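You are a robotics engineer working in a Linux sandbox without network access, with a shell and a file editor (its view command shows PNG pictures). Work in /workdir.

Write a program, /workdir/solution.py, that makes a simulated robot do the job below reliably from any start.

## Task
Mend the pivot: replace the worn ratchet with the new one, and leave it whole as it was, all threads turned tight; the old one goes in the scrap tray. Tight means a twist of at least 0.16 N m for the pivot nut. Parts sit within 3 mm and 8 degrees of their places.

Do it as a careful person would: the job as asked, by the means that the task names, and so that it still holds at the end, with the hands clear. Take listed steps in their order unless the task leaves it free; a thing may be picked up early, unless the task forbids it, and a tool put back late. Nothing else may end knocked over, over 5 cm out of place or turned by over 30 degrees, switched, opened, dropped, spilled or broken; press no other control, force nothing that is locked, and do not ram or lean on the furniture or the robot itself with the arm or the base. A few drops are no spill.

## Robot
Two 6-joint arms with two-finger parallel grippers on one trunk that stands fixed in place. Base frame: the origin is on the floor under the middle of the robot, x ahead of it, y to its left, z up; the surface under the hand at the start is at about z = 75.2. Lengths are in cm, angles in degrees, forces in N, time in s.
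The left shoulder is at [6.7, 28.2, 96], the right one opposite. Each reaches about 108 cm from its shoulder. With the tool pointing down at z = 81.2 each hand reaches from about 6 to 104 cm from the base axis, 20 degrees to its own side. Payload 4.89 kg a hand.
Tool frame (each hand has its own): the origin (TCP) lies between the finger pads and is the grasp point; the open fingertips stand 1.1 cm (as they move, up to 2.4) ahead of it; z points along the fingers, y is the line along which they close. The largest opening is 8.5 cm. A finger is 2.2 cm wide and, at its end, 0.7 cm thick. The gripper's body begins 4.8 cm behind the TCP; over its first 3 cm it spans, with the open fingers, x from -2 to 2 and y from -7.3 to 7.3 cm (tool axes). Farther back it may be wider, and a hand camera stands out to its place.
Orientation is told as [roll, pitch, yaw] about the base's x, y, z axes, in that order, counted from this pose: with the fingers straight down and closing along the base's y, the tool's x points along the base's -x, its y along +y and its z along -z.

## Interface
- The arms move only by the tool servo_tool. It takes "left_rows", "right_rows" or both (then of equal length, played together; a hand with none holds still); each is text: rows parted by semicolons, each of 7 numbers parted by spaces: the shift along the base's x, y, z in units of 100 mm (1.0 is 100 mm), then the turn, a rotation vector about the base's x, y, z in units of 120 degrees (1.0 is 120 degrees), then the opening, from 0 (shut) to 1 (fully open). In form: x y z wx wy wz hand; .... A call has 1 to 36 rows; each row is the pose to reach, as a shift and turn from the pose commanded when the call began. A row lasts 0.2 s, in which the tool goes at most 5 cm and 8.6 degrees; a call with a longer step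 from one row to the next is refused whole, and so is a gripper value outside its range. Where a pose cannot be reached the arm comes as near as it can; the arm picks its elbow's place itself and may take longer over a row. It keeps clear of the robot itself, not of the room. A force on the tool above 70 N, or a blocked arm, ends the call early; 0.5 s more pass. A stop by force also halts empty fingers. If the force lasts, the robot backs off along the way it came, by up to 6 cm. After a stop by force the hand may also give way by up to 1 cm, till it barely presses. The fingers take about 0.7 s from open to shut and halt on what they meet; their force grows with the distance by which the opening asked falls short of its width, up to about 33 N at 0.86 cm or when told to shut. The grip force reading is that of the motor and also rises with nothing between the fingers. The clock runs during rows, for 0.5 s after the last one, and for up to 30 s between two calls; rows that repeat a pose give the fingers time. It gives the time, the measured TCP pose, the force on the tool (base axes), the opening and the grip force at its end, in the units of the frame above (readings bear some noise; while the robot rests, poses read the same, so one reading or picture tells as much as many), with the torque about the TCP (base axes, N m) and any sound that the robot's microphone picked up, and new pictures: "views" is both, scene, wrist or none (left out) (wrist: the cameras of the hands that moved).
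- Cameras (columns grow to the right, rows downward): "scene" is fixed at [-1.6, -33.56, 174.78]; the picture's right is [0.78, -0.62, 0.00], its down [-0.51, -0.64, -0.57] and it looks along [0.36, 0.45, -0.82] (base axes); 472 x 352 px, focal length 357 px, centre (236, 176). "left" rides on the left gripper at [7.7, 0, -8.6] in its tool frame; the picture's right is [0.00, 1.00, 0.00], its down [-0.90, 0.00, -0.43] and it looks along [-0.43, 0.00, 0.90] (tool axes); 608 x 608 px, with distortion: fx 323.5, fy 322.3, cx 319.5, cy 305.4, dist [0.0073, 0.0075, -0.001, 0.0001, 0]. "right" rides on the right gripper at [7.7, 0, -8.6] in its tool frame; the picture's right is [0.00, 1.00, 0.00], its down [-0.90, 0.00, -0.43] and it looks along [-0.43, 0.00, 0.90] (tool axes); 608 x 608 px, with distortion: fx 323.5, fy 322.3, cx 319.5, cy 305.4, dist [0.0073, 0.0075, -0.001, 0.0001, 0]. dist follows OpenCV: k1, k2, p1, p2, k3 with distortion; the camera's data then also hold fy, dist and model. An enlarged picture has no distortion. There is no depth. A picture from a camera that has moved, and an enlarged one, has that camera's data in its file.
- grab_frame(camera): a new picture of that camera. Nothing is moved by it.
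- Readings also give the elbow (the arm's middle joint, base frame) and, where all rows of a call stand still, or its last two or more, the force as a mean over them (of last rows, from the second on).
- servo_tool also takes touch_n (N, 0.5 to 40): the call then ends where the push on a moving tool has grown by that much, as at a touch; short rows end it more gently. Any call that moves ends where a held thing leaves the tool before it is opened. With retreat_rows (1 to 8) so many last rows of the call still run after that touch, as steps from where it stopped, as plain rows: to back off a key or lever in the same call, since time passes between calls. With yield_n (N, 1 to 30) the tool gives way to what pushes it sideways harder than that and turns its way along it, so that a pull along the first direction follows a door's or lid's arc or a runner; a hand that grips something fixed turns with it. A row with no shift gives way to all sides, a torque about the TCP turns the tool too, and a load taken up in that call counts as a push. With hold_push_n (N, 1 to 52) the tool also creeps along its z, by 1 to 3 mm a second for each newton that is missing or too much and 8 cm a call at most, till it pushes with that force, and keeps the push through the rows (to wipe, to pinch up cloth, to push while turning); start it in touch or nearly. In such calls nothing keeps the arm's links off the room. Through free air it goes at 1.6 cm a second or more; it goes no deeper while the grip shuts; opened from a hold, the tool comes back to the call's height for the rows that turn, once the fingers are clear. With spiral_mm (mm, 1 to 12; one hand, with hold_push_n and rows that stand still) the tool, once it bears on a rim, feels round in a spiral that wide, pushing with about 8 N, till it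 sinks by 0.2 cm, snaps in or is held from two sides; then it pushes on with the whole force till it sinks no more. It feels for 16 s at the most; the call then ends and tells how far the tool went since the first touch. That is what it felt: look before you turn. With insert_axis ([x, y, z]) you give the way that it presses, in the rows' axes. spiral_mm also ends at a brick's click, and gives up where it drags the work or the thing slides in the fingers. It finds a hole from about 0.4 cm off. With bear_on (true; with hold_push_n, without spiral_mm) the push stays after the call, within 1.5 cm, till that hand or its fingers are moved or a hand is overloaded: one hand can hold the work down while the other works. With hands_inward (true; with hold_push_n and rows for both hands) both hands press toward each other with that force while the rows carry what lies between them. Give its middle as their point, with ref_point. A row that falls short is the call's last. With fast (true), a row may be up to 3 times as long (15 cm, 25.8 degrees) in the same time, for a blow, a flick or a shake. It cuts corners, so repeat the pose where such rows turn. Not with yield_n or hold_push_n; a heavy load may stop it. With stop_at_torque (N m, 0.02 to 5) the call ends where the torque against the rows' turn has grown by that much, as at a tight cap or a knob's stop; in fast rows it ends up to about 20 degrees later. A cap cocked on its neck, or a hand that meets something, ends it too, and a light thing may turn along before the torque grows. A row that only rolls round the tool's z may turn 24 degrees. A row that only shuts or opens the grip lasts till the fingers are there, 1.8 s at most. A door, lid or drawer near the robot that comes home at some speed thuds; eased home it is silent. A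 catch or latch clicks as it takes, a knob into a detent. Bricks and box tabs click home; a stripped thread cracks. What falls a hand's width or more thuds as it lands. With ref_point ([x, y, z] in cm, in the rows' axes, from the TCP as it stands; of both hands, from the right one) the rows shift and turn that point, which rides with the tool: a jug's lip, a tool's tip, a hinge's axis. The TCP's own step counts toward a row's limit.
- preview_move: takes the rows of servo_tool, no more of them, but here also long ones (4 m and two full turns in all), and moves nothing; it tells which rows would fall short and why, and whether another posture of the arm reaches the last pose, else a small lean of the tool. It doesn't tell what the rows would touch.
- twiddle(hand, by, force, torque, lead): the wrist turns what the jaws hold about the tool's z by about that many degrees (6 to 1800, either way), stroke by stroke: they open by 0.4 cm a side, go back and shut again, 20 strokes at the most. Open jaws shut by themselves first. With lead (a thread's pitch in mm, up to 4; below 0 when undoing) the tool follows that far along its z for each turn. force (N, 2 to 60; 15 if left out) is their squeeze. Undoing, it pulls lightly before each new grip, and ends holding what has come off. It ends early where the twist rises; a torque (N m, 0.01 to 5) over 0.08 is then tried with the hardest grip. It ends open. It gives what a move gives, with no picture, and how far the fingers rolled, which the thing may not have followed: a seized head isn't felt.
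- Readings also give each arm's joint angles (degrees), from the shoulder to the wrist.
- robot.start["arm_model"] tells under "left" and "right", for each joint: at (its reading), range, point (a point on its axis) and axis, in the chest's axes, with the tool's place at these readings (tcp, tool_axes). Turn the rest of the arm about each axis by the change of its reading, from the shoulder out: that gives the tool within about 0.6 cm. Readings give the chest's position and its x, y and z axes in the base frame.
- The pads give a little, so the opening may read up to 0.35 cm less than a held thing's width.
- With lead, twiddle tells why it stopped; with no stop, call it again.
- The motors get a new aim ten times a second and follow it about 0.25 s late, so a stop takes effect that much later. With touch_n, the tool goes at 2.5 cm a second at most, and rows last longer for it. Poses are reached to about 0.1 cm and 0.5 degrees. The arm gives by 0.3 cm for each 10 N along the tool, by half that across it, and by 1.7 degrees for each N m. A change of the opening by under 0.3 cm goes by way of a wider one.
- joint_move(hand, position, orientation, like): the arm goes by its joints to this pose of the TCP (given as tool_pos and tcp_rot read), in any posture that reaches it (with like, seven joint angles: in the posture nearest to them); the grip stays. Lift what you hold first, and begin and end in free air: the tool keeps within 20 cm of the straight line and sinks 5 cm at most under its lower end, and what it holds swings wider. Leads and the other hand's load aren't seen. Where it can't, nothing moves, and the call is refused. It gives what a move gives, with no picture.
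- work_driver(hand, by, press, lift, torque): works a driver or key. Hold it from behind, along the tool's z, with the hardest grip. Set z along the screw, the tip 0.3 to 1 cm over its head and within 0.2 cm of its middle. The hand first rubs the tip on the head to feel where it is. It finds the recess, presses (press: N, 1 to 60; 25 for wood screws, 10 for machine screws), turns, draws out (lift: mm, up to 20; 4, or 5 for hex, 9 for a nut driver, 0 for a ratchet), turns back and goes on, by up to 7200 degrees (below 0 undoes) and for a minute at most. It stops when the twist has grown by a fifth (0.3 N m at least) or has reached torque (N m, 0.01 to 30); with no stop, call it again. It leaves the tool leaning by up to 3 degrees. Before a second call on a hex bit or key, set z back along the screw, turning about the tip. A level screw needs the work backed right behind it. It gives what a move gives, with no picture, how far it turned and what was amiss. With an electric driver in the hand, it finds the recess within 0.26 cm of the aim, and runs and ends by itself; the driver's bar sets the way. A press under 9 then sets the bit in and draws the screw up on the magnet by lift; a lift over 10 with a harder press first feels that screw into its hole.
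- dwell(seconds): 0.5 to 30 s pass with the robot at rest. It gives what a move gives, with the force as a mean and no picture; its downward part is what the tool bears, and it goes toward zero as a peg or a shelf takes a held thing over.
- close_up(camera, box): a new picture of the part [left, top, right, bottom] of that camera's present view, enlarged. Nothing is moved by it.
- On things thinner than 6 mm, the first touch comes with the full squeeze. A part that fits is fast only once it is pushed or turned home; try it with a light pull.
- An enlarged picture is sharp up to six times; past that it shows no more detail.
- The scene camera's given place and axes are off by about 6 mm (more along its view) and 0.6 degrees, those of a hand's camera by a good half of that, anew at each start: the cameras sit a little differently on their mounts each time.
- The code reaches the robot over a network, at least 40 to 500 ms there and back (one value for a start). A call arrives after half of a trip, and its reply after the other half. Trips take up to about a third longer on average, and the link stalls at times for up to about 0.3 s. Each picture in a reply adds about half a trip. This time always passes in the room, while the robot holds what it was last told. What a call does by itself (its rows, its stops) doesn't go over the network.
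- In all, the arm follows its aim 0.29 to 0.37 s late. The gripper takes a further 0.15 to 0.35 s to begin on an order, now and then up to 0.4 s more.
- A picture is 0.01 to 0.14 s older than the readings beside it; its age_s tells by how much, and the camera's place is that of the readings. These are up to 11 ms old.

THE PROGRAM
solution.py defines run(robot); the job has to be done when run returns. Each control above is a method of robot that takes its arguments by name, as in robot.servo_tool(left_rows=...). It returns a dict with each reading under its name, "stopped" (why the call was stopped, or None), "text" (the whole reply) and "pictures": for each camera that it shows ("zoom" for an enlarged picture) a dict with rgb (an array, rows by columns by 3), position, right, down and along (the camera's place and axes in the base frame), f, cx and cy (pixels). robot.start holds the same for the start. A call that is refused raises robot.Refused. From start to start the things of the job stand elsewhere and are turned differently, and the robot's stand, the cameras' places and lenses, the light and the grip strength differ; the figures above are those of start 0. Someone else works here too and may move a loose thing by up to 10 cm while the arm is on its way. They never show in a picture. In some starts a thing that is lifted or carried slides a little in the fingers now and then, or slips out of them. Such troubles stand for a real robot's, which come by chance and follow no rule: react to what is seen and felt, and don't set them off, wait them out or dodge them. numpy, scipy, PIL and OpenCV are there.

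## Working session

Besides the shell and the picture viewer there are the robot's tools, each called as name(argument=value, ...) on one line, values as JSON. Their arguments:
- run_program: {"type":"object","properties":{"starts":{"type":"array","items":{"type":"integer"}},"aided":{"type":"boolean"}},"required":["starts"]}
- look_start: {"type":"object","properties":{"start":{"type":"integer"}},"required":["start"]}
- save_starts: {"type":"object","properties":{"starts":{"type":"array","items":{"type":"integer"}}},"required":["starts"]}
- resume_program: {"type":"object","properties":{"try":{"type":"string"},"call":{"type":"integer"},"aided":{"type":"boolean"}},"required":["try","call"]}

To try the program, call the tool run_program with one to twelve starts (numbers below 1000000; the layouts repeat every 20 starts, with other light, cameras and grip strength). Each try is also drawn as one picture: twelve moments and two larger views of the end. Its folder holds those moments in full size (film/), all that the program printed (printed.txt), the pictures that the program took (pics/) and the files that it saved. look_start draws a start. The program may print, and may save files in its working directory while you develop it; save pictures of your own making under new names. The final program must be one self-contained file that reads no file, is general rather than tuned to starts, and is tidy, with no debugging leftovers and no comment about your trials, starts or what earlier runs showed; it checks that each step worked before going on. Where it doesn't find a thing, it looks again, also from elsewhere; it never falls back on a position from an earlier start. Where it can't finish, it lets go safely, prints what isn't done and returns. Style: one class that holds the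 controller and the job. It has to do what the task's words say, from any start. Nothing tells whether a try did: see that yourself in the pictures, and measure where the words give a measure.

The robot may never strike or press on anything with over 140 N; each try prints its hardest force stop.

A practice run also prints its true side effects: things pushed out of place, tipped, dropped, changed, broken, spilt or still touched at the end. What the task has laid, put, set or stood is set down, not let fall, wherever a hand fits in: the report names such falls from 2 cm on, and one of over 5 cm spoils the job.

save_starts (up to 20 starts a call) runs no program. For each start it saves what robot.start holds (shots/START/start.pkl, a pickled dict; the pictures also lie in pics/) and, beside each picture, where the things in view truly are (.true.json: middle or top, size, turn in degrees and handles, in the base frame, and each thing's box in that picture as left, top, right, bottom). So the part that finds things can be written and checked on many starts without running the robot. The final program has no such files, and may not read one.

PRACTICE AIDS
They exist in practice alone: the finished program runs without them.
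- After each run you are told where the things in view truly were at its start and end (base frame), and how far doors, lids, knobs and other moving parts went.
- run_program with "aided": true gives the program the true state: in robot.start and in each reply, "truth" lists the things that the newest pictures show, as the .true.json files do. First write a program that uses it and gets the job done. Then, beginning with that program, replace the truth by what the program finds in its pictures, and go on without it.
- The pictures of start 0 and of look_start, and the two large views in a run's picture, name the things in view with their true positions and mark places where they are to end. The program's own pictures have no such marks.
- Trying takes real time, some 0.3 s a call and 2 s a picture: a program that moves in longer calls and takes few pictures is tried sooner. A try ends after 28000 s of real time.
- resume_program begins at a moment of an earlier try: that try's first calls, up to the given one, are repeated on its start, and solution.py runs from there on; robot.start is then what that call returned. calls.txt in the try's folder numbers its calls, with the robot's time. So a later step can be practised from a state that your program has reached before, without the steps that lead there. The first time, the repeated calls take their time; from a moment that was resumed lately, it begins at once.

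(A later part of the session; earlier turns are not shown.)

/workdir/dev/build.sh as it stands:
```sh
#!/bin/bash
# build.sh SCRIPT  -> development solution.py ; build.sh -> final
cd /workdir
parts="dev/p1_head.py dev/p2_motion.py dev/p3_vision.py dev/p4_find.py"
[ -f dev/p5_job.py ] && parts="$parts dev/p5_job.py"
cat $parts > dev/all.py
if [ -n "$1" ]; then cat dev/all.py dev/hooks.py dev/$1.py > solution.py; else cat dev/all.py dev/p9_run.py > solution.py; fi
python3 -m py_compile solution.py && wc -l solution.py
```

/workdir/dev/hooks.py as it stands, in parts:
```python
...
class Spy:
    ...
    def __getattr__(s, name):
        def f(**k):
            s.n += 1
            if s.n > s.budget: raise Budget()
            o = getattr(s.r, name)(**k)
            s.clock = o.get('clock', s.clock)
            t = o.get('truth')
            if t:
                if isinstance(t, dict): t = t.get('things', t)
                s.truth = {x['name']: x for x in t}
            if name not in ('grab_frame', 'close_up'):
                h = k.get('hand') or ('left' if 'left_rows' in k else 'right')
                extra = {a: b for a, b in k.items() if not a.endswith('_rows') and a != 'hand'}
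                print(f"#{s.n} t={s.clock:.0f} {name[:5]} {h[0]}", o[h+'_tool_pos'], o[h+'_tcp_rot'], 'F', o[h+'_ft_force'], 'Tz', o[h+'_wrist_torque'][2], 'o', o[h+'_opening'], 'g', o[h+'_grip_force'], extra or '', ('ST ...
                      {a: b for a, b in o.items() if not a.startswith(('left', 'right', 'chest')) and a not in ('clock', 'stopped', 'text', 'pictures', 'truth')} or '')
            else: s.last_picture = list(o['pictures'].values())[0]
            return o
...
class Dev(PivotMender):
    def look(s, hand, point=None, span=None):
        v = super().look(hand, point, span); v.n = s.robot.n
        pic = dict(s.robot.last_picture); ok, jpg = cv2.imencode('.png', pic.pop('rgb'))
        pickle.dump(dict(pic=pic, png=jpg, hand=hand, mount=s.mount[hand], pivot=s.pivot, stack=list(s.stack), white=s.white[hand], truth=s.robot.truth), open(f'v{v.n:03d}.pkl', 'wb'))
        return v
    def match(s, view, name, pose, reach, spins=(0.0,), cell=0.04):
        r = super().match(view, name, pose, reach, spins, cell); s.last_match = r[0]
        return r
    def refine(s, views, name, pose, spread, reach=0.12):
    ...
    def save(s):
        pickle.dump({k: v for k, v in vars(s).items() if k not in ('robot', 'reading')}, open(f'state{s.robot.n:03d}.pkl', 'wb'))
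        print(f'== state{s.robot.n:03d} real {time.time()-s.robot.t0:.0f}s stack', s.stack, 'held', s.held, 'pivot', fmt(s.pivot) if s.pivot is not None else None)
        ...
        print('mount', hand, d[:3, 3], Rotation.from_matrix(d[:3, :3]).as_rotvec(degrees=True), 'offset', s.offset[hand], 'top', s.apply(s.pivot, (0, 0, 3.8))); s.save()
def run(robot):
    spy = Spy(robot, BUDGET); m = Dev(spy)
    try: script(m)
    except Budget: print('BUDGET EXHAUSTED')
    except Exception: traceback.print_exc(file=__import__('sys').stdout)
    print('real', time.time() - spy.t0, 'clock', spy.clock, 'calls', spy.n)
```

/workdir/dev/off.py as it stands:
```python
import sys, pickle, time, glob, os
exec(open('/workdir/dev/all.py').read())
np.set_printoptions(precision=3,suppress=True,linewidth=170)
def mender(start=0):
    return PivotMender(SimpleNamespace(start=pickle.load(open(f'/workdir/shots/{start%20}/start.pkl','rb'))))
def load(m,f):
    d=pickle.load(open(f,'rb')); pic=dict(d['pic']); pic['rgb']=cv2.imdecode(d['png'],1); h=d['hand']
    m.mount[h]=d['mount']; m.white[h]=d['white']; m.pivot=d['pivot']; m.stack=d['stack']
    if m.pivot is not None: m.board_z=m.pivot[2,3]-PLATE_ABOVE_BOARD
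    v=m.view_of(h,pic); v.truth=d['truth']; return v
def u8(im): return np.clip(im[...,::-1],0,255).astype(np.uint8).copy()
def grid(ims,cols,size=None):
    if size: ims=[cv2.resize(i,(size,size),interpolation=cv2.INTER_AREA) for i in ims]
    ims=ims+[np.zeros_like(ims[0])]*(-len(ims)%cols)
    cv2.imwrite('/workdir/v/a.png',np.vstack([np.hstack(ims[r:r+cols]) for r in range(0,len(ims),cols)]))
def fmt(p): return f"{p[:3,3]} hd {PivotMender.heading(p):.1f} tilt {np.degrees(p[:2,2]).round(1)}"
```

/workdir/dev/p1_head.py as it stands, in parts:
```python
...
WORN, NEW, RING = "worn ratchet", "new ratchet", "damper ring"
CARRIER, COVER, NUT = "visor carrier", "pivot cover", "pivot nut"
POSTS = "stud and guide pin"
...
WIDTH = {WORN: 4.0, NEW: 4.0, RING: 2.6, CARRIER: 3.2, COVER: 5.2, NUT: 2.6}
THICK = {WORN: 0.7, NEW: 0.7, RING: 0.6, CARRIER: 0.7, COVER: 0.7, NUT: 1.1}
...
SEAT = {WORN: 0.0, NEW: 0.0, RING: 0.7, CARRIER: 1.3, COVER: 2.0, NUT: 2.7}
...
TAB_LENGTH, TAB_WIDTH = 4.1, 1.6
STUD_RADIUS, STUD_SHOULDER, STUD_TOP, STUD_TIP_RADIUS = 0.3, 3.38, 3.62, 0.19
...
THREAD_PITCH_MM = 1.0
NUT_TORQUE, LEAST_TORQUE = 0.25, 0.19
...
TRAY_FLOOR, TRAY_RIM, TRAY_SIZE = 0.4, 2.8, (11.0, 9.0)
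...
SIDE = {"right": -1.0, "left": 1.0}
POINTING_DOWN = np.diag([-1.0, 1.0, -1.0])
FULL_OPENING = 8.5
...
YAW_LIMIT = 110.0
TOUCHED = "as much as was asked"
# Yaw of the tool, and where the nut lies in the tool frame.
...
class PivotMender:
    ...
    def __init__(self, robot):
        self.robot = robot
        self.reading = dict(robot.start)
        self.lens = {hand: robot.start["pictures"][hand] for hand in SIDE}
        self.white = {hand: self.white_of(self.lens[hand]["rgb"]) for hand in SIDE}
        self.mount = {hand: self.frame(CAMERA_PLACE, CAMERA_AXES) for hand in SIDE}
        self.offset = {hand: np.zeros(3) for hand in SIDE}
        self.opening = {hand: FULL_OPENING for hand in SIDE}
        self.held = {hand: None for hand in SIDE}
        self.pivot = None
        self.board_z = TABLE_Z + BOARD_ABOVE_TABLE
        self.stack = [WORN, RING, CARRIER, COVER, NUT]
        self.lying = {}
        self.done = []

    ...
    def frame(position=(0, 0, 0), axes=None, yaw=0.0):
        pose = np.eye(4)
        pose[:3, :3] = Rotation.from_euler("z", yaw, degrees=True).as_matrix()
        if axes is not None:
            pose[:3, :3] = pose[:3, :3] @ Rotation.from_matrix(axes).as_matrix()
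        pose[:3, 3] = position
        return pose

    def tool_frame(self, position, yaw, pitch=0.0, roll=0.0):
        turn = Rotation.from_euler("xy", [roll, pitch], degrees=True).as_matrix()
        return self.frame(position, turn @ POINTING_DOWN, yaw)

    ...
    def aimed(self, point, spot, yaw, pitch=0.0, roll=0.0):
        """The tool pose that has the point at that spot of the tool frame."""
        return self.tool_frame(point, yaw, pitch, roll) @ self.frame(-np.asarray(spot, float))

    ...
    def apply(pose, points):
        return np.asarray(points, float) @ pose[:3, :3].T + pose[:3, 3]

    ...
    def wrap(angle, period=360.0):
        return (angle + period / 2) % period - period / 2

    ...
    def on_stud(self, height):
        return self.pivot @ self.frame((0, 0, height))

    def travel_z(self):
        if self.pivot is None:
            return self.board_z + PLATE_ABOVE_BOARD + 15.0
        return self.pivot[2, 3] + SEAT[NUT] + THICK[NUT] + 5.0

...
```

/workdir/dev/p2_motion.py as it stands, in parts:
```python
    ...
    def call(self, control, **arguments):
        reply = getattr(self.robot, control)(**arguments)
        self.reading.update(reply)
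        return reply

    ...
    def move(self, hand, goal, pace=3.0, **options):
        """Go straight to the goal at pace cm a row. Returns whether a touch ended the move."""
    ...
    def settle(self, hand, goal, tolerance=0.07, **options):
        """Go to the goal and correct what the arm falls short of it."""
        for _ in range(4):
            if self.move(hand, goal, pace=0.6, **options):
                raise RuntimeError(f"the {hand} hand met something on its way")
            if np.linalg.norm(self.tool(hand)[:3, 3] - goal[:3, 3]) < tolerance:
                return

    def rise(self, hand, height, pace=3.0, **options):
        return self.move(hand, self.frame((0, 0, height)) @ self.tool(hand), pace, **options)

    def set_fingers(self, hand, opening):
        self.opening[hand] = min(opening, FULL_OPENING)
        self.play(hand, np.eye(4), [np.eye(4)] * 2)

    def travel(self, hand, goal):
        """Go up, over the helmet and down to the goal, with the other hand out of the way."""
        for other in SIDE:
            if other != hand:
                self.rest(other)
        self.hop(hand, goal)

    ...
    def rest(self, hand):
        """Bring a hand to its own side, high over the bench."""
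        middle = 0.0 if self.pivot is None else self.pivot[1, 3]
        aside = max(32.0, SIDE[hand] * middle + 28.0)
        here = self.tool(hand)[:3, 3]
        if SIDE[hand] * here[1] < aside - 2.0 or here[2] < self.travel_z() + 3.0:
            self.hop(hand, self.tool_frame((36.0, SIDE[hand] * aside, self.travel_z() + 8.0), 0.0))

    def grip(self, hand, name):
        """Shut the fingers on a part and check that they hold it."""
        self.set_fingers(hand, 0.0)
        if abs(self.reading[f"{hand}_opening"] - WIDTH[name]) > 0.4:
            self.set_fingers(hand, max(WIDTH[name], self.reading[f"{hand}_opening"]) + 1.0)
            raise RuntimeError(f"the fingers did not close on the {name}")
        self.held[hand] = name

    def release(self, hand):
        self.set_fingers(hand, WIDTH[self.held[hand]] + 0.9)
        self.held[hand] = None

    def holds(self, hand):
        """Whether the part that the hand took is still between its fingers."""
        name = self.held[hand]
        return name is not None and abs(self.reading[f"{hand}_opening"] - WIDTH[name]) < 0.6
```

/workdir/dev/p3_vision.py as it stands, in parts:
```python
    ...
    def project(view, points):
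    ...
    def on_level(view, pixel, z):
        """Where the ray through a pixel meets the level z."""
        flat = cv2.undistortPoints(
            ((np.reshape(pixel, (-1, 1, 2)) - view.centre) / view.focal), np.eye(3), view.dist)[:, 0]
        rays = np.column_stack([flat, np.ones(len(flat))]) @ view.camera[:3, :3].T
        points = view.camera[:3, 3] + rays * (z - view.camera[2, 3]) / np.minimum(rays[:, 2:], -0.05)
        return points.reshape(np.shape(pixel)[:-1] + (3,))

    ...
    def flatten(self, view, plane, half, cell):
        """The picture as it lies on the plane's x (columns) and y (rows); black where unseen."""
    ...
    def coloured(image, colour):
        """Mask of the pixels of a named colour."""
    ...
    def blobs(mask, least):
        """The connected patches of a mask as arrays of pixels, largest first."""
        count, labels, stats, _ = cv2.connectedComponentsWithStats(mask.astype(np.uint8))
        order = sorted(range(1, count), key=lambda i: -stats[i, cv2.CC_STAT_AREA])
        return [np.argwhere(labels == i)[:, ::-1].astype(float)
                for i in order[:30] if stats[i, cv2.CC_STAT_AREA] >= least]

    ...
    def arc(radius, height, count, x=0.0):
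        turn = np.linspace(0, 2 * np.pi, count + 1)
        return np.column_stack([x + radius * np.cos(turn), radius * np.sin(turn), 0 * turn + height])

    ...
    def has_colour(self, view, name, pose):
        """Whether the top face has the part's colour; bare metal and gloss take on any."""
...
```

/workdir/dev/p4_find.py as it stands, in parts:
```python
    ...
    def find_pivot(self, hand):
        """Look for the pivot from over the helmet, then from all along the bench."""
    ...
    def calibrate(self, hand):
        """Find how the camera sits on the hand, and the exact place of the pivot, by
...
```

View /workdir/v/a.png

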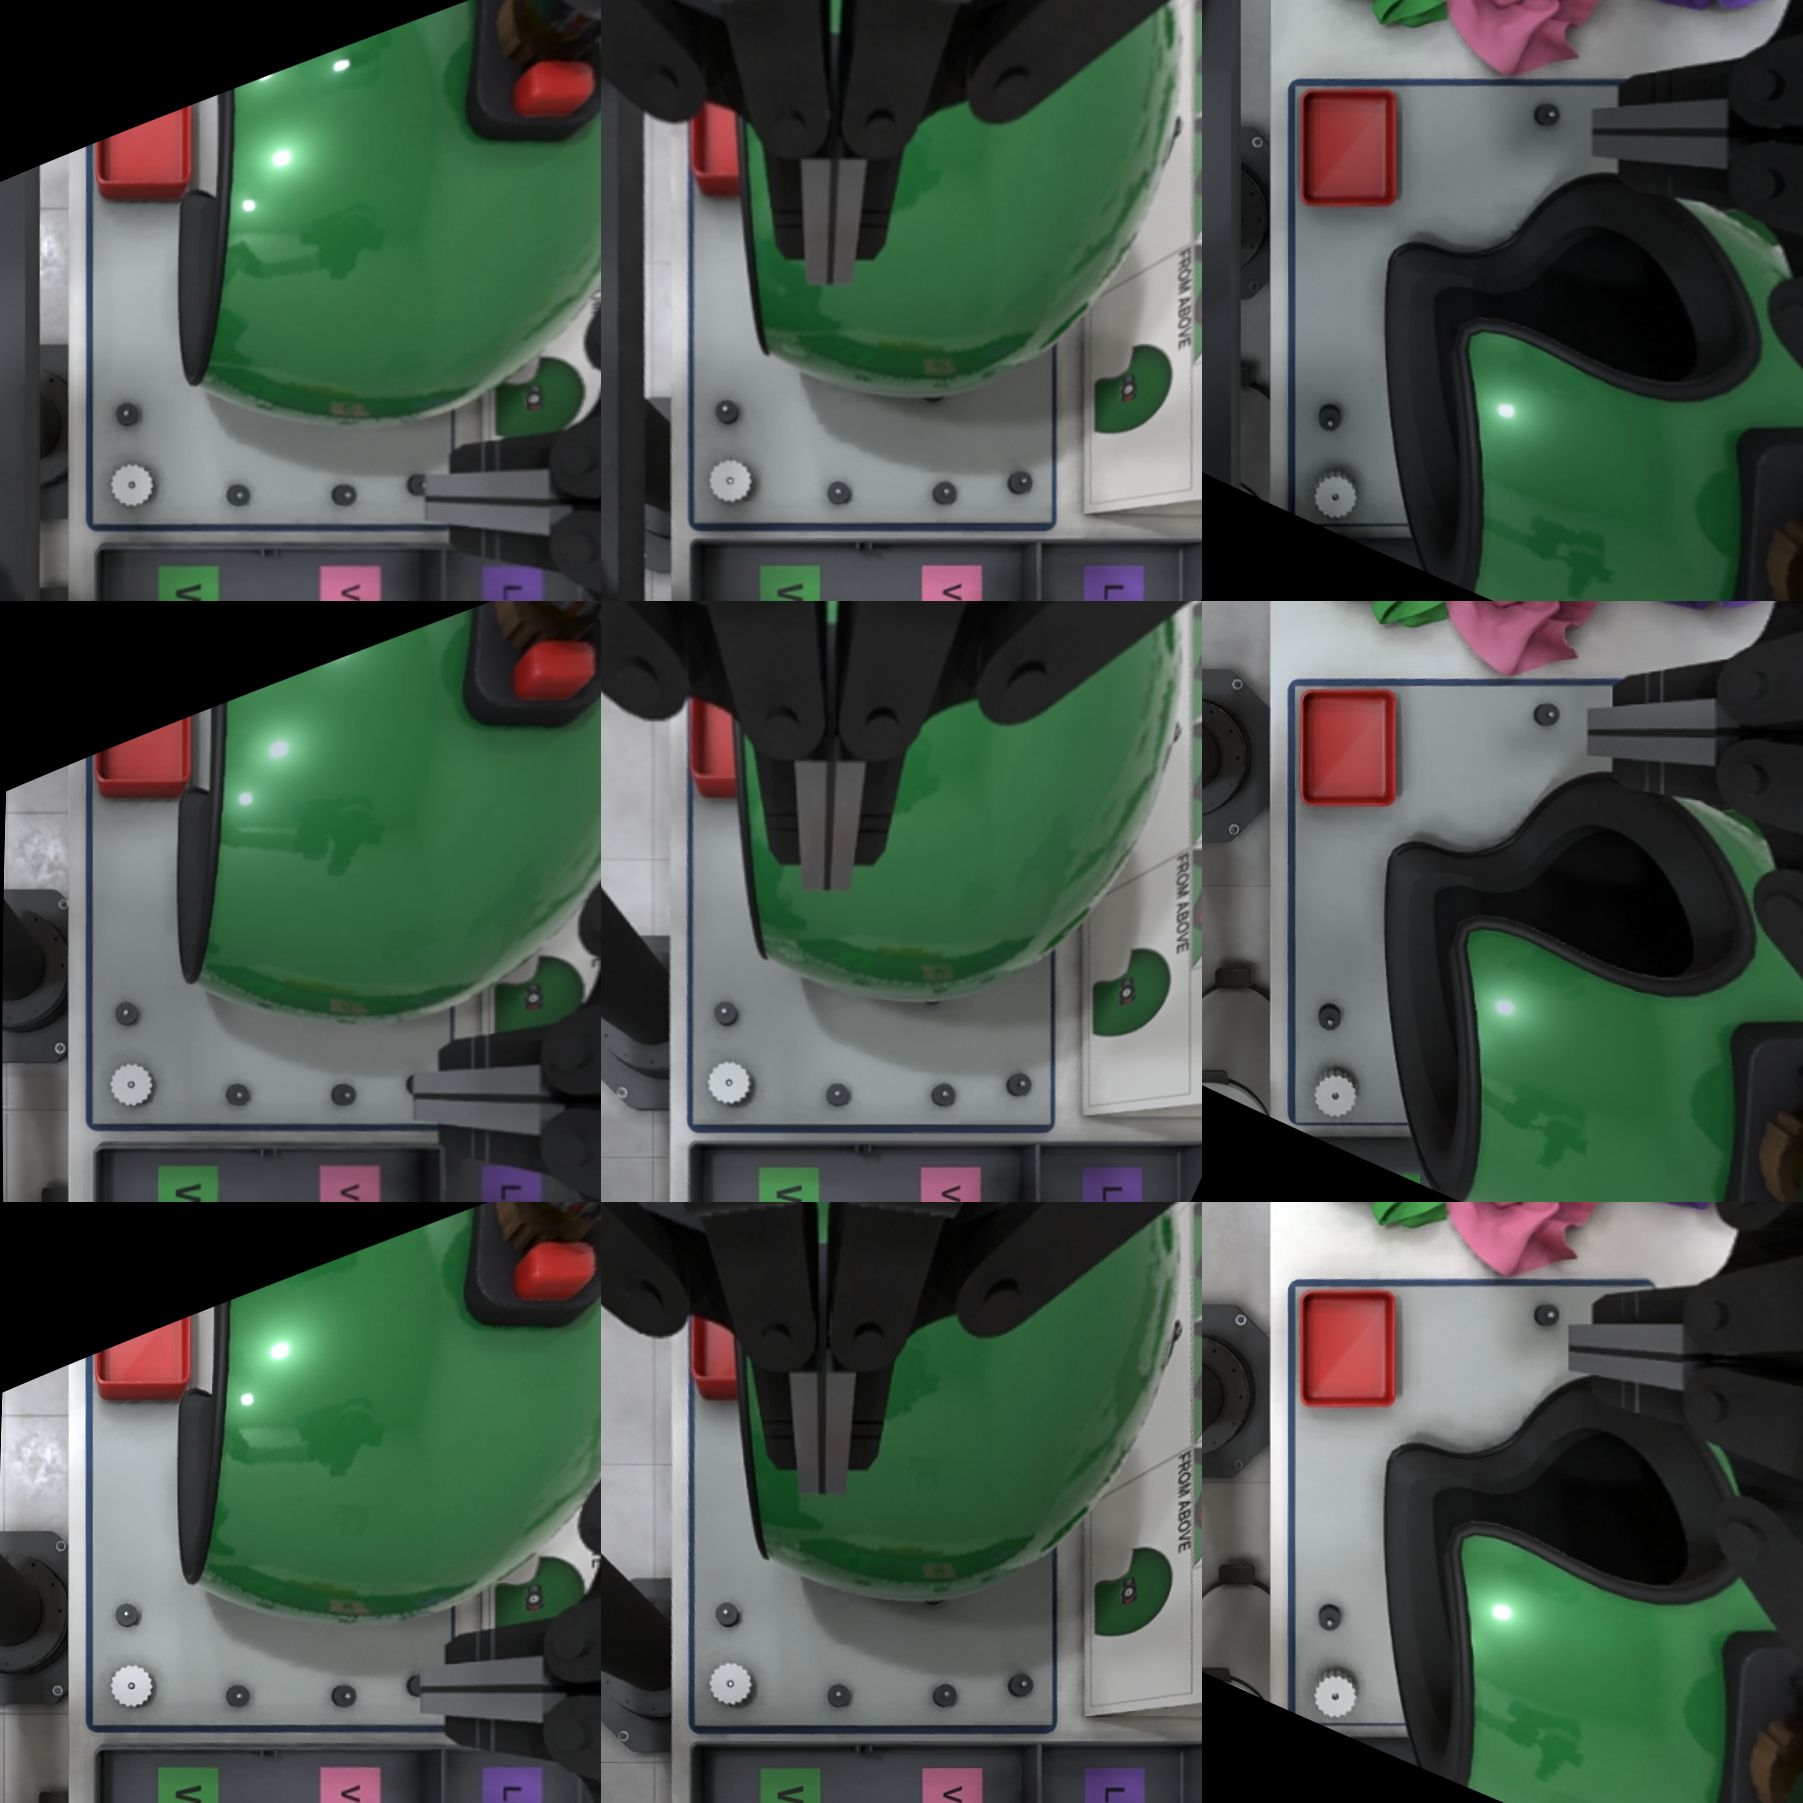

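```bash
cd /workdir; python3 - <<'E'
s=open('dev/p4_find.py').read()
s+='''
    def stud_yaw(self):
        """The yaw at which the fingers close across the line from the pawl to the guide pin."""
        heading = self.heading(self.pivot)
        return heading if abs(heading) < YAW_LIMIT else self.wrap(heading, 180.0)

    def sight_posts(self, hand):
        """Bring the pivot's place up to date from a look at the stud and the guide pin."""
        for spot in ((4.5, 0, 5.5), (5.5, 2.5, 7.0), (5.5, -2.5, 7.0)):
            tip = self.apply(self.pivot, (0, 0, STUD_TOP))
            self.travel(hand, self.aimed(tip, spot, self.stud_yaw()))
            view = self.look(hand, self.apply(self.pivot, (1.0, 0, 2.0)), 9.0)
            pin_shows = CARRIER not in self.stack
            likeness, pose = self.match(view, POSTS, self.pivot, 1.5, np.arange(-8, 9, 2.0) * pin_shows, 0.03)
            support, pose = self.refine([view], POSTS, pose, (1, 1, 0.001, 0.01, 0.01, 3 if pin_shows else 0.01))
            if likeness > 0.3 and support > 0.4:
                self.pivot = pose
                return
        raise RuntimeError("the stud does not show")

    # ------------------------------------------------------------------ the parts

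    def sight(self, hand, name, guess, reach, depth, tilt, known=True, earlier=()):
        """Look for a part within reach of the guess; its height and tilt may be off by about
        depth and tilt. Returns its pose, or None, and the view."""
        size = 2 * TAB_LENGTH if name == CARRIER else WIDTH[name]
        view = self.look(hand, self.apply(guess, (0, 0, THICK[name])), size + 2 * reach + 2.0)
        likeness, pose = self.match(view, name, guess, reach, self.spins(name, known), 0.04 + 0.01 * reach)
        spread = (1, 1, depth, tilt, tilt, 5 if name in (CARRIER, NEW) else 0.01)
        support, pose = self.refine([*earlier, view], name, pose, spread, 0.12 + 0.1 * depth)
        found = likeness > 0.25 and support > 0.35 and self.has_colour(view, name, pose)
        return pose if found else None, view

    def on_top(self, hand, name, height):
        """The pose of a part that sits on the stud at about that height, or None."""
        guess = self.on_stud(height)
        top = self.apply(guess, (0, 0, THICK[name]))
        self.travel(hand, self.aimed(top, (1.5, 0, 5.0 + STUD_TOP - SEAT[name] - THICK[name]), self.stud_yaw()))
        return self.sight(hand, name, guess, 1.2, 0.25, 0.5 if name == NUT else 2.0)[0]

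    def height_of(self, pose):
        return float(self.apply(np.linalg.inv(self.pivot), pose[:3, 3])[2])

    def in_hand(self, hand, name):
        """The pose of the held part in the tool frame."""
        for reach in (0.8, 2.0):
            guess = self.tool(hand) @ self.hold[hand]
            pose, view = self.sight(hand, name, guess, reach, 0.1 * reach, 1.5 if name == NUT else 4.0)
            if pose is not None:
                self.hold[hand] = np.linalg.inv(view.tool) @ pose
                return self.hold[hand]
        raise RuntimeError(f"the {name} does not show between the fingers")

    def survey(self, hand, ahead=-14.0, aside=19.0, yaw=None):
        """A picture of the bench from high up on the hand's own side of the helmet."""
        place = (self.pivot[0, 3] + ahead, self.pivot[1, 3] + SIDE[hand] * aside, self.travel_z())
        self.travel(hand, self.tool_frame(place, -SIDE[hand] * 90.0 if yaw is None else yaw))
        return self.look(hand)

    def candidates(self, view, name):
        """Poses on the bench at which the view looks most like the part, best first."""
        spins = np.arange(0.0, 360.0, 15.0) if name == CARRIER else self.spins(name, False)[::2]
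        found = []
        for shift in np.mgrid[-24:25:8, -32:33:8, 0:1].reshape(3, -1).T:
            guess = self.frame(np.append(self.pivot[:2, 3], self.board_z) + shift)
            pixel = self.project(view, guess[:3, 3])
            if (pixel > 0).all() and (pixel < view.image.shape[1::-1]).all():
                found.append(self.match(view, name, guess, 4.2, spins, 0.12))
        found = [entry for entry in found if self.has_colour(view, name, entry[1])]
        return [pose for likeness, pose in sorted(found, key=lambda entry: -entry[0]) if likeness > 0.15]

    def search(self, name):
        """Look all round the helmet for a part."""
        stations = [(hand, ahead, aside) for ahead, aside in ((-14, 19), (6, 22), (-20, 2), (-4, 32))
                    for hand in SIDE]
        for hand, ahead, aside in stations:
            overview = self.survey(hand, ahead, aside)
            for guess in self.candidates(overview, name)[:3]:
                pose = self.sight(hand, name, guess, 1.0, 0.6, 3.0, known=False)[0]
                if pose is not None and all(np.linalg.norm(pose[:2, 3] - other.pose[:2, 3]) > 1.5
                                            for other in self.lying.values()):
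                    self.lying[name] = self.plan_grip(overview, name, pose)
                    return
        raise RuntimeError(f"the {name} is nowhere to be seen")

    def find_tray(self, hand):
        """The frame of the scrap tray's floor, x along its longer side, and the view."""
        rim_z = self.board_z + TRAY_RIM
        for ahead, aside in ((-14, 17), (0, 22), (-18, 0), (-14, 28)):
            view = self.survey(hand, ahead, aside, yaw=0.0)
            for patch in self.blobs(self.coloured(view.image, "red"), 800):
                flat = self.on_level(view, patch, rim_z)[:, :2].astype(np.float32)
                middle, sides, turn = cv2.minAreaRect(flat)
                if np.abs(np.sort(sides)[::-1] - TRAY_SIZE).max() < 1.5:
                    yaw = self.wrap(turn + (0.0 if sides[0] > sides[1] else 90.0), 180.0)
                    return self.frame((*middle, self.board_z + TRAY_FLOOR), yaw=yaw)
        raise RuntimeError("the scrap tray is nowhere to be seen")

    # ------------------------------------------------------------------ room on the bench

    def free_space(self, view, only_board):
        """A function that tells how far points on the bench are from anything that lies there."""
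        half, cell = 40.0, 0.2
        middle = np.append(self.pivot[:2, 3], self.board_z)
        flat = self.flatten(view, self.frame(middle), half, cell)
        shade = np.log(flat.mean(axis=2) + 10.0)
        slope = np.hypot(cv2.Sobel(shade, cv2.CV_32F, 1, 0), cv2.Sobel(shade, cv2.CV_32F, 0, 1)) / 8
        free = (slope < 0.075) & (flat.max(axis=2) > 20)
        if only_board:
            near = np.hypot(*np.indices(free.shape) * cell - half) < 28.0
            free = cv2.morphologyEx((free & near & self.coloured(flat, "grey") & (shade > np.log(75))).astype(np.uint8),
                                    cv2.MORPH_OPEN, np.ones((3, 3)))
            board = np.zeros_like(free)
            for patch in self.blobs(free, 500)[:1]:
                board[patch[:, 1].astype(int), patch[:, 0].astype(int)] = 1
            free = board
        gaps = cv2.distanceTransform(free.astype(np.uint8), cv2.DIST_L2, 5) * cell

        def gap(points):
            index = np.clip(np.round((points[..., :2] - middle[:2] + half) / cell).astype(int), 0, len(gaps) - 1)
            return gaps[index[..., 1], index[..., 0]]
        return gap

    def finger_marks(self, name, yaw):
        """Where the open fingers come down beside a part, from its middle."""
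        marks = [(x, side * (WIDTH[name] / 2 + 0.9), 0) for x in (-0.9, 0, 0.9) for side in (-1, 1)]
        return self.apply(self.frame(yaw=yaw), marks)

    def plan_grip(self, view, name, pose, avoid=()):
        """Choose the hand and the yaw with most room to take a part where it lies."""
        gap, options = self.free_space(view, only_board=False), []
        first = self.heading(pose) if name == CARRIER else self.stud_yaw()
        turns = (0, 180, -20, 20, 160, 200) if name == CARRIER else range(-180, 180, 15)
        for hand in SIDE:
            for turn in turns:
                yaw = self.wrap(first + turn)
                if abs(yaw) <= YAW_LIMIT and all(abs(self.wrap(yaw - bad, 180.0)) > 20 for bad in avoid):
                    tool = self.aimed(pose[:3, 3], (0, 0, self.tip(WIDTH[name])), yaw)
                    room = self.room(hand, tool[:3, 3], tool[:3, :3], WIDTH[name] + 1.2)[0]
                    beside = gap(pose[:3, 3] + self.finger_marks(name, yaw)).clip(0, 0.4).mean()
                    options.append((min(room, 1.2) + 3 * beside - 0.3 * (turn != 0) - 0.002 * abs(turn)
                                    - 0.1 * (hand != self.worker), room, hand, yaw))
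        options = [option for option in options if option[1] > 0.2]
        if not options:
            raise RuntimeError(f"no hand has room to take the {name}")
        return SimpleNamespace(pose=pose, hand=max(options)[2], yaw=max(options)[3], avoid=avoid)

    def plan_parking(self, hand, name):
        """The best free place on the board for the held part, and the yaw to lay it at."""
        gap = self.free_space(self.survey(hand), only_board=True)
        places = np.mgrid[-26:26:0.5, -26:26:0.5, 0:1].reshape(3, -1).T + np.append(self.pivot[:2, 3], self.board_z)
        for other in self.lying.values():
            places = places[np.linalg.norm(places[:, :2] - other.pose[:2, 3], axis=1) > WIDTH[name] / 2 + 3.5]
        best = (-np.inf, None, None)
        for yaw in (-90.0, 0.0, 90.0):
            tool = self.tool_frame((0, 0, 0), yaw)
            marks = [self.finger_marks(name, yaw), self.arc(WIDTH[name] / 2 - 0.4, 0, 12), np.zeros((1, 3))]
            if name == CARRIER:
                marks.append(self.apply(self.frame(axes=(tool @ self.hold[hand])[:3, :3]),
                                        [(x, y, 0) for x in (2.5, 3.7) for y in (-0.4, 0.4)]))
            margin = gap(places[:, None] + np.vstack(marks)).min(axis=1)
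            spots, margin = places[margin > 0.65], margin[margin > 0.65]
            if len(spots):
                room = self.room(hand, spots + [0, 0, self.tip(WIDTH[name])], tool[:3, :3], WIDTH[name] + 1.2)
                merit = np.where(room > 0.7, np.minimum(margin, 1.5) + np.minimum(room, 1.8), -np.inf)
                merit += 0.8 * (abs(yaw - self.stud_yaw()) < 45) + 0.3 * (yaw == 0)
                if merit.max() > best[0]:
                    best = (merit.max(), spots[merit.argmax()], yaw)
        if best[1] is None:
            raise RuntimeError(f"there is no free place for the {name}")
        return best[1:]
'''
open('dev/p4_find.py','w').write(s)
s=open('dev/p1_head.py').read()
s=s.replace("""        self.pivot = None
""","""        self.hold = {hand: np.eye(4) for hand in SIDE}
        self.worker = "right"
        self.pivot = None
""",1)
s=s.replace("""TOUCHED = ""","""TIP_CLEARANCE = 0.06
TRIES = 8
TOUCHED = """)
open('dev/p1_head.py','w').write(s)
s=open('dev/p2_motion.py').read()
s=s.replace("""    def grip(self, hand, name):
        \"\"\"Shut the fingers on a part and check that they hold it.\"\"\"""","""    def grip(self, hand, name, pose):
        \"\"\"Shut the fingers on a part that has that pose, and check that they hold it.\"\"\"""")
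s=s.replace("""        self.held[hand] = name

""","""        self.held[hand] = name
        self.hold[hand] = np.linalg.inv(self.tool(hand)) @ pose
        self.hold[hand][1, 3] = 0.0

""")
open('dev/p2_motion.py','w').write(s)
E
cat > dev/p5_job.py <<'E'

    # ------------------------------------------------------------------ taking and laying

    def over_stud(self, point, ahead):
        """The tool pose along the stud that has the point so far ahead of the TCP."""
        turn = self.frame(yaw=self.stud_yaw() - self.heading(self.pivot))[:3, :3]
        return self.frame(point, self.pivot[:3, :3] @ turn @ POINTING_DOWN) @ self.frame((0, 0, -ahead))

    def come_down(self, hand, name, tool):
        """Bring the open fingers down round a part, ready for any touch on the way."""
        self.opening[hand] = WIDTH[name] + 1.1
        self.move(hand, tool @ self.frame((0, 0, -2.2)), pace=1.0)
        self.settle(hand, tool @ self.frame((0, 0, -1.3)), 0.12)
        if self.move(hand, tool, pace=0.2, touch_n=4.0):
            return self.apply(np.linalg.inv(self.tool(hand)), tool[:3, 3])[2] < 0.2
        self.settle(hand, tool, 0.11, touch_n=6.0)
        return True

    def draw_off(self, hand, length):
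        """Draw the held part straight up, feeling for a snag."""
        if self.move(hand, self.tool(hand) @ self.frame((0, 0, -length)), pace=0.35, touch_n=12.0):
            name = self.held[hand]
            self.release(hand)
            raise RuntimeError(f"the {name} sticks")
        if not self.holds(hand):
            raise RuntimeError(f"the {self.held[hand]} slipped from the fingers")

    def take_off(self, hand, name):
        """Lift the top part off the stud."""
        self.opening[hand] = min(FULL_OPENING, WIDTH[name] + 3.0)
        pose = self.on_top(hand, name, SEAT[name])
        if pose is None:
            raise RuntimeError(f"the {name} does not show on the stud")
        pose[2, 3] += SEAT[name] - self.height_of(pose)
        if name == NUT:
            self.unscrew(hand)
        else:
            if not self.come_down(hand, name, self.over_stud(pose[:3, 3], self.tip(WIDTH[name]) + TIP_CLEARANCE)):
                raise RuntimeError(f"a finger met something beside the {name}")
            self.grip(hand, name, pose)
        self.stack.remove(name)
        self.draw_off(hand, STUD_TOP - SEAT[name] + 1.0)

    def pick_up(self, name):
        """Take a part from where it lies on the bench. Returns the hand that holds it."""
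        plan = self.lying.pop(name)
        hand, pose, views = plan.hand, plan.pose, []
        self.opening[hand] = WIDTH[name] + 2.0
        for height, reach in ((10.0, 2.0), (5.0, 0.8)):
            self.travel(hand, self.aimed(pose[:3, 3], (0, 0, height), plan.yaw))
            pose, view = self.sight(hand, name, pose, reach, 0.3, 2.0, earlier=views)
            if pose is None:
                raise RuntimeError(f"the {name} is not where it was")
            views.append(view)
        tool = self.aimed(pose[:3, 3], (0, 0, self.tip(WIDTH[name]) + TIP_CLEARANCE), plan.yaw)
        if not self.come_down(hand, name, tool):
            self.lying[name] = self.plan_grip(views[0], name, pose, (*plan.avoid, plan.yaw))
            raise RuntimeError(f"a finger met something beside the {name}")
        self.grip(hand, name, pose)
        self.draw_off(hand, 1.8)
        return hand

    def lay(self, hand, name, place, yaw):
        """Set the held part down at a place, by touch. Returns the pose in which it lies."""
        bottom = self.hold[hand][:3, 3]
        self.travel(hand, self.aimed(place + [0, 0, 4.0], bottom, yaw))
        self.move(hand, self.aimed(place + [0, 0, 1.3], bottom, yaw), pace=0.8, touch_n=4.0)
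        if not self.rise(hand, -2.6, pace=0.15, touch_n=3.0):
            raise RuntimeError(f"nothing bears the {name}")
        pose = self.tool(hand) @ self.hold[hand]
        if pose[2, 3] > place[2] + 0.7:
            raise RuntimeError(f"something lies where the {name} should go")
        self.release(hand)
        self.rise(hand, 4.0, pace=1.0)
        pose = self.sight(hand, name, self.frame((*pose[:2, 3], place[2]), yaw=self.heading(pose)), 1.5, 0.3, 3.0)[0]
        if pose is None:
            raise RuntimeError(f"the {name} does not lie where it was set down")
        return pose

    def get(self, name, hand):
        """Have the part in a hand, wherever it is. Returns that hand."""
        for side in SIDE:
            if self.held[side] == name:
                return side
        self.locate(name)
        if name not in self.stack:
            return self.pick_up(name)
        self.take_off(hand, name)
        return hand

    def locate(self, name):
        """Find a part whose place is not known: on the stud or on the bench."""
        if name in self.stack or name in self.lying or name in self.held.values():
            return
        below = sum(THICK[part] for part in self.stack)
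        if abs(below - SEAT[name]) < 0.1 and self.near_stud:
            pose = self.on_top(self.worker, name, STUD_SHOULDER if name == NUT else below)
            if pose is not None:
                self.stack.append(name)
                return
        self.search(name)

    def park(self, hand, name):
        place, yaw = self.plan_parking(hand, name)
        pose = self.lay(hand, name, place, yaw)
        self.lying[name] = SimpleNamespace(pose=pose, hand=hand, yaw=yaw, avoid=())

    # ------------------------------------------------------------------ the thread

    def turn_nut(self, hand, degrees, **options):
        """Find the nut on the stud and turn it. Returns why the turning stopped."""
        self.opening[hand] = WIDTH[NUT] + 3.0
        pose = self.on_top(hand, NUT, self.nut_height)
        if pose is None:
            raise RuntimeError("the nut does not show on the stud")
        self.nut_height = self.height_of(pose)
        if not self.come_down(hand, NUT, self.over_stud(pose[:3, 3], self.tip(WIDTH[NUT]) + 0.15)):
            raise RuntimeError("a finger met something beside the nut")
        return self.twiddle(hand, degrees, **options)

    def twiddle(self, hand, degrees, **options):
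        reply = self.call("twiddle", hand=hand, by=degrees, lead=float(np.sign(degrees)) * THREAD_PITCH_MM,
                          force=30.0, **options)
        self.opening[hand] = self.reading[f"{hand}_opening"]
        self.nut_height = max(SEAT[NUT], self.nut_height - reply["fingers rolled"] / 3600 * THREAD_PITCH_MM)
        return reply["stopped"] or ""

    def unscrew(self, hand):
        for _ in range(5):
            if "come off" in self.turn_nut(hand, -1260):
                self.grip(hand, NUT, self.tool(hand) @ self.frame((0, 0, self.tip(WIDTH[NUT]) + 0.15), POINTING_DOWN))
                return
        raise RuntimeError("the nut does not come off")

    def tighten(self):
        hand = self.worker
        for _ in range(6):
            stopped = self.turn_nut(hand, 1080, torque=NUT_TORQUE)
            if stopped:
                break
        self.rise(hand, 3.0)
        pose = self.on_top(hand, NUT, SEAT[NUT])

    # ------------------------------------------------------------------ fitting

    def fit(self, hand, name):
        """Thread the held part on the stud and lower it until it bears."""
        self.sight_posts(hand)
        seat = STUD_SHOULDER if name == NUT else SEAT[name]
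        for attempt in range(5):
            hold = self.in_hand(hand, name)
            tool = self.over_stud(self.pivot[:3, 3], 0.0)
            part = tool @ hold
            if name == CARRIER:
                error = self.wrap(self.heading(self.pivot) - self.heading(part))
                tool = self.frame(yaw=error) @ tool
            tool[:3, 3] += self.pivot[:3, 3] - (tool @ hold)[:3, 3]

            def at(height):
                return self.frame(height * self.pivot[:3, 2]) @ tool

            self.move(hand, at(STUD_TOP + 1.2), pace=1.0)
            self.settle(hand, at(STUD_TOP + 0.35), 0.06)
            self.move(hand, at(seat - 0.4), pace=0.12, touch_n=5.0)
            height = self.height_of(self.tool(hand) @ hold)
            print("   height", height, "seat", seat, "lateral", self.apply(np.linalg.inv(self.pivot), (self.tool(hand) @ hold)[:3, 3]))
            if height < seat + (0.13 if name == NUT else 0.3):
                return
            self.move(hand, at(STUD_TOP + 1.2), pace=0.5)
            self.sight_posts(hand)
        raise RuntimeError(f"the {name} does not go on the stud")

    # ------------------------------------------------------------------ the job

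    def set_aside(self, name):
        self.locate(name)
        if name not in self.lying:
            self.park(self.get(name, self.worker), name)

    def scrap(self, name):
        hand = self.get(name, self.scrapper)
        tray = self.find_tray(hand)
        self.lay(hand, name, tray[:3, 3], self.wrap(self.heading(tray) + 90.0, 180.0))

    def put_on(self, name):
        self.locate(name)
        if name not in self.stack:
            hand = self.get(name, self.worker)
            self.near_stud = True
            self.fit(hand, name)
            if name == NUT:
                self.nut_height = self.height_of(self.tool(hand) @ self.hold[hand])
                self.rise(hand, -0.1)
                self.held[hand] = None
                self.twiddle(hand, 360)
            else:
                self.release(hand)
            self.stack.append(name)
            self.rise(hand, STUD_TOP - SEAT[name] + 1.0, pace=1.0)
            self.opening[hand] = min(FULL_OPENING, WIDTH[name] + 3.0)
            pose = self.on_top(hand, name, self.nut_height if name == NUT else SEAT[name])
            if pose is None:
                self.stack.remove(name)
                raise RuntimeError(f"the {name} does not show on the stud")

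    def back_off(self):
        """After a mishap: note what has left the fingers, and lift the hands clear."""
        for hand in SIDE:
            if not self.holds(hand):
                self.held[hand] = None
                self.set_fingers(hand, max(self.reading[f"{hand}_opening"], self.opening[hand]))
            short = self.travel_z() - self.tool(hand)[2, 3]
            if short > 0.5:
                self.rise(hand, short, pace=1.5)

    def persist(self, step, *arguments):
        """Do a step, starting it afresh after each mishap."""
        for _ in range(TRIES - 1):
            try:
                return step(*arguments)
            except RuntimeError as mishap:
                print(f"Trying again: {mishap}.")
                self.back_off()
        return step(*arguments)

    def prepare(self):
        self.find_pivot("right")
        for hand in ("left", "right"):
            self.calibrate(hand)

    def steps(self):
        return ([("find the pivot", self.prepare), ("find the new ratchet", self.locate, NEW)]
                + [(f"take off the {name}", self.set_aside, name) for name in (NUT, COVER, CARRIER, RING)]
                + [("put the worn ratchet in the scrap tray", self.scrap, WORN)]
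                + [(f"put on the {name}", self.put_on, name) for name in (NEW, RING, CARRIER, COVER, NUT)]
                + [("tighten the nut", self.tighten)])
E
python3 - <<'E'
s=open('/workdir/dev/p1_head.py').read()
s=s.replace("""        self.worker = "right"
""","""        self.worker, self.scrapper = "right", "left"
        self.nut_height = SEAT[NUT]
        self.near_stud = False
""",1)
open('/workdir/dev/p1_head.py','w').write(s)
s=open('/workdir/dev/hooks.py').read()
s=s.replace("""if not a.startswith(('left', 'right', 'chest')) and a not in ('clock', 'stopped', 'text', 'pictures', 'truth')}""","""if not a.startswith(('left', 'right', 'chest', 'stopped')) and a not in ('clock', 'text', 'pictures', 'truth')}""")
s=s.replace("""def run(robot):
    spy""","""    def restore(s, f):
        d = pickle.load(open('/workdir/runs/' + f, 'rb')); d.pop('last_match', None); vars(s).update(d)
def whole(m, first=0, last=99):
    for i, (text, step, *args) in enumerate(m.steps()):
        if first <= i <= last:
            print(f'===== step {i}: {text}')
            m.persist(step, *args); m.save()
    for h in SIDE: m.rest(h)
def run(robot):
    spy""")
open('/workdir/dev/hooks.py','w').write(s)
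E
cat > dev/s2.py <<'E'
BUDGET = 520
TRIES = 4
def script(m): whole(m)
E
dev/build.sh s2
cat > dev/t11.py <<'E'
exec(open('/workdir/dev/off.py').read())
ims=[]
for s in (0,2,13):
    m=mender(s); m.reading['chest position']=m.robot.start['chest position']
    fs=sorted(glob.glob(f'runs/008_start{s}/v*.pkl'))[-3:]
    for f in fs[:2]:
        v=load(m,f); fl=m.flatten(v,m.frame((*m.pivot[:2,3],m.board_z)),30,0.1)
        gap=m.free_space(v,True); t=np.arange(-300,301)*.1; x,y=np.meshgrid(t,t); g=gap(np.stack([x,y],-1)+m.pivot[:2,3])
        im=u8(fl); im[g==0]=im[g==0]*.5+[0,0,90]
        m.survey=lambda h,v=v: v
        t0=time.time(); c=m.candidates(v,NEW); print(s,'cands',[p[:3,3] for p in c[:3]],time.time()-t0)
        m.lying={NEW:m.plan_grip(v,NEW,c[0])}; print(m.lying[NEW].hand,m.lying[NEW].yaw)
        for name in (NUT,COVER,CARRIER,RING):
            m.hold['right']=m.frame((0,0,2.4),POINTING_DOWN); t0=time.time()
            try: P,yaw=m.plan_parking('right',name)
            except RuntimeError as e: print(e); continue
            print('  ',name,P-m.pivot[:3,3],yaw,round(time.time()-t0,2)); m.lying[name]=SimpleNamespace(pose=m.frame(P))
            cv2.circle(im,tuple(((P-m.pivot[:3,3])[:2]*10+300).astype(int)),int(WIDTH[name]*5),(255,255,0),1)
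        ims.append(im[::-1])
    v=load(m,fs[2]); m.survey=lambda *a,**k: v; print(fmt(m.find_tray('left')))
grid(ims,3)
E
python3 dev/t11.py
```

```text
1115 solution.py
0 cands [array([ 25.957, -14.051,  75.812]), array([25.357, -7.011, 75.812]), array([ 36.597, -15.131,  75.812])] 2.04591703414917
right 14.38743066915049
   pivot nut [ -1.   -20.   -27.25] 90.0 0.24
   pivot cover [-17.5    0.5  -27.25] 0.0 0.12
   visor carrier [-18.5   -5.   -27.25] 0.0 0.17
   damper ring [-11.   -20.5  -27.25] 90.0 0.2
0 cands [array([ 25.837, -13.811,  75.812]), array([25.237, -6.651, 75.812]), array([ 36.477, -14.891,  75.812])] 2.249667167663574
right 14.38743066915049
   pivot nut [-11.   -20.   -27.25] 90.0 0.27
there is no free place for the pivot cover
   visor carrier [-18.5   -6.   -27.25] 0.0 0.18
   damper ring [ -1.   -20.   -27.25] 90.0 0.23
[27.08  19.713 76.212] hd 90.0 tilt [0. 0.]
2 cands [array([ 31.022, -28.857,  75.845]), array([ 30.422, -21.817,  75.845]), array([ 41.662, -29.937,  75.845])] 2.0560553073883057
right 90.2551725930964
   pivot nut [-11.   -20.   -27.25] 90.0 0.25
   pivot cover [-17.5   -5.   -27.25] 0.0 0.19
   visor carrier [-18.5    0.5  -27.25] 0.0 0.2
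   damper ring [ -1.   -20.   -27.25] 90.0 0.25
2 cands [array([ 30.782, -28.857,  75.845]), array([ 30.302, -21.697,  75.845]), array([ 52.062, -29.937,  75.845])] 2.6682238578796387
right 90.2551725930964
   pivot nut [-11.   -19.   -27.25] 90.0 0.43
   pivot cover [-17.5   -5.5  -27.25] 0.0 0.27
   visor carrier [ -1.   -20.   -27.25] 90.0 0.32
   damper ring [-18.5   -0.5  -27.25] 0.0 0.38
[32.15   4.881 76.245] hd 89.9 tilt [0. 0.]
13 cands [array([ 31.133, -18.988,  75.832]), array([ 41.653, -19.948,  75.832]), array([ 52.373, -19.948,  75.832])] 1.7839326858520508
right 89.38355191937916
   pivot nut [-11.   -20.   -27.25] 90.0 0.2
   pivot cover [-17.5    2.   -27.25] 0.0 0.14
   visor carrier [ -1.   -20.   -27.25] 90.0 0.17
   damper ring [-18.5   -3.   -27.25] 0.0 0.22
13 cands [array([ 31.013, -18.868,  75.832]), array([ 52.373, -19.828,  75.832]), array([ 41.653, -19.828,  75.832])] 2.856607675552368
right 89.38355191937916
   pivot nut [-11.   -20.   -27.25] 90.0 0.2
there is no free place for the pivot cover
   visor carrier [-18.5   -6.5  -27.25] 0.0 0.14
   damper ring [ -1.5  -20.5  -27.25] 90.0 0.17
[32.248 14.896 76.232] hd 89.9 tilt [0. 0.]
```

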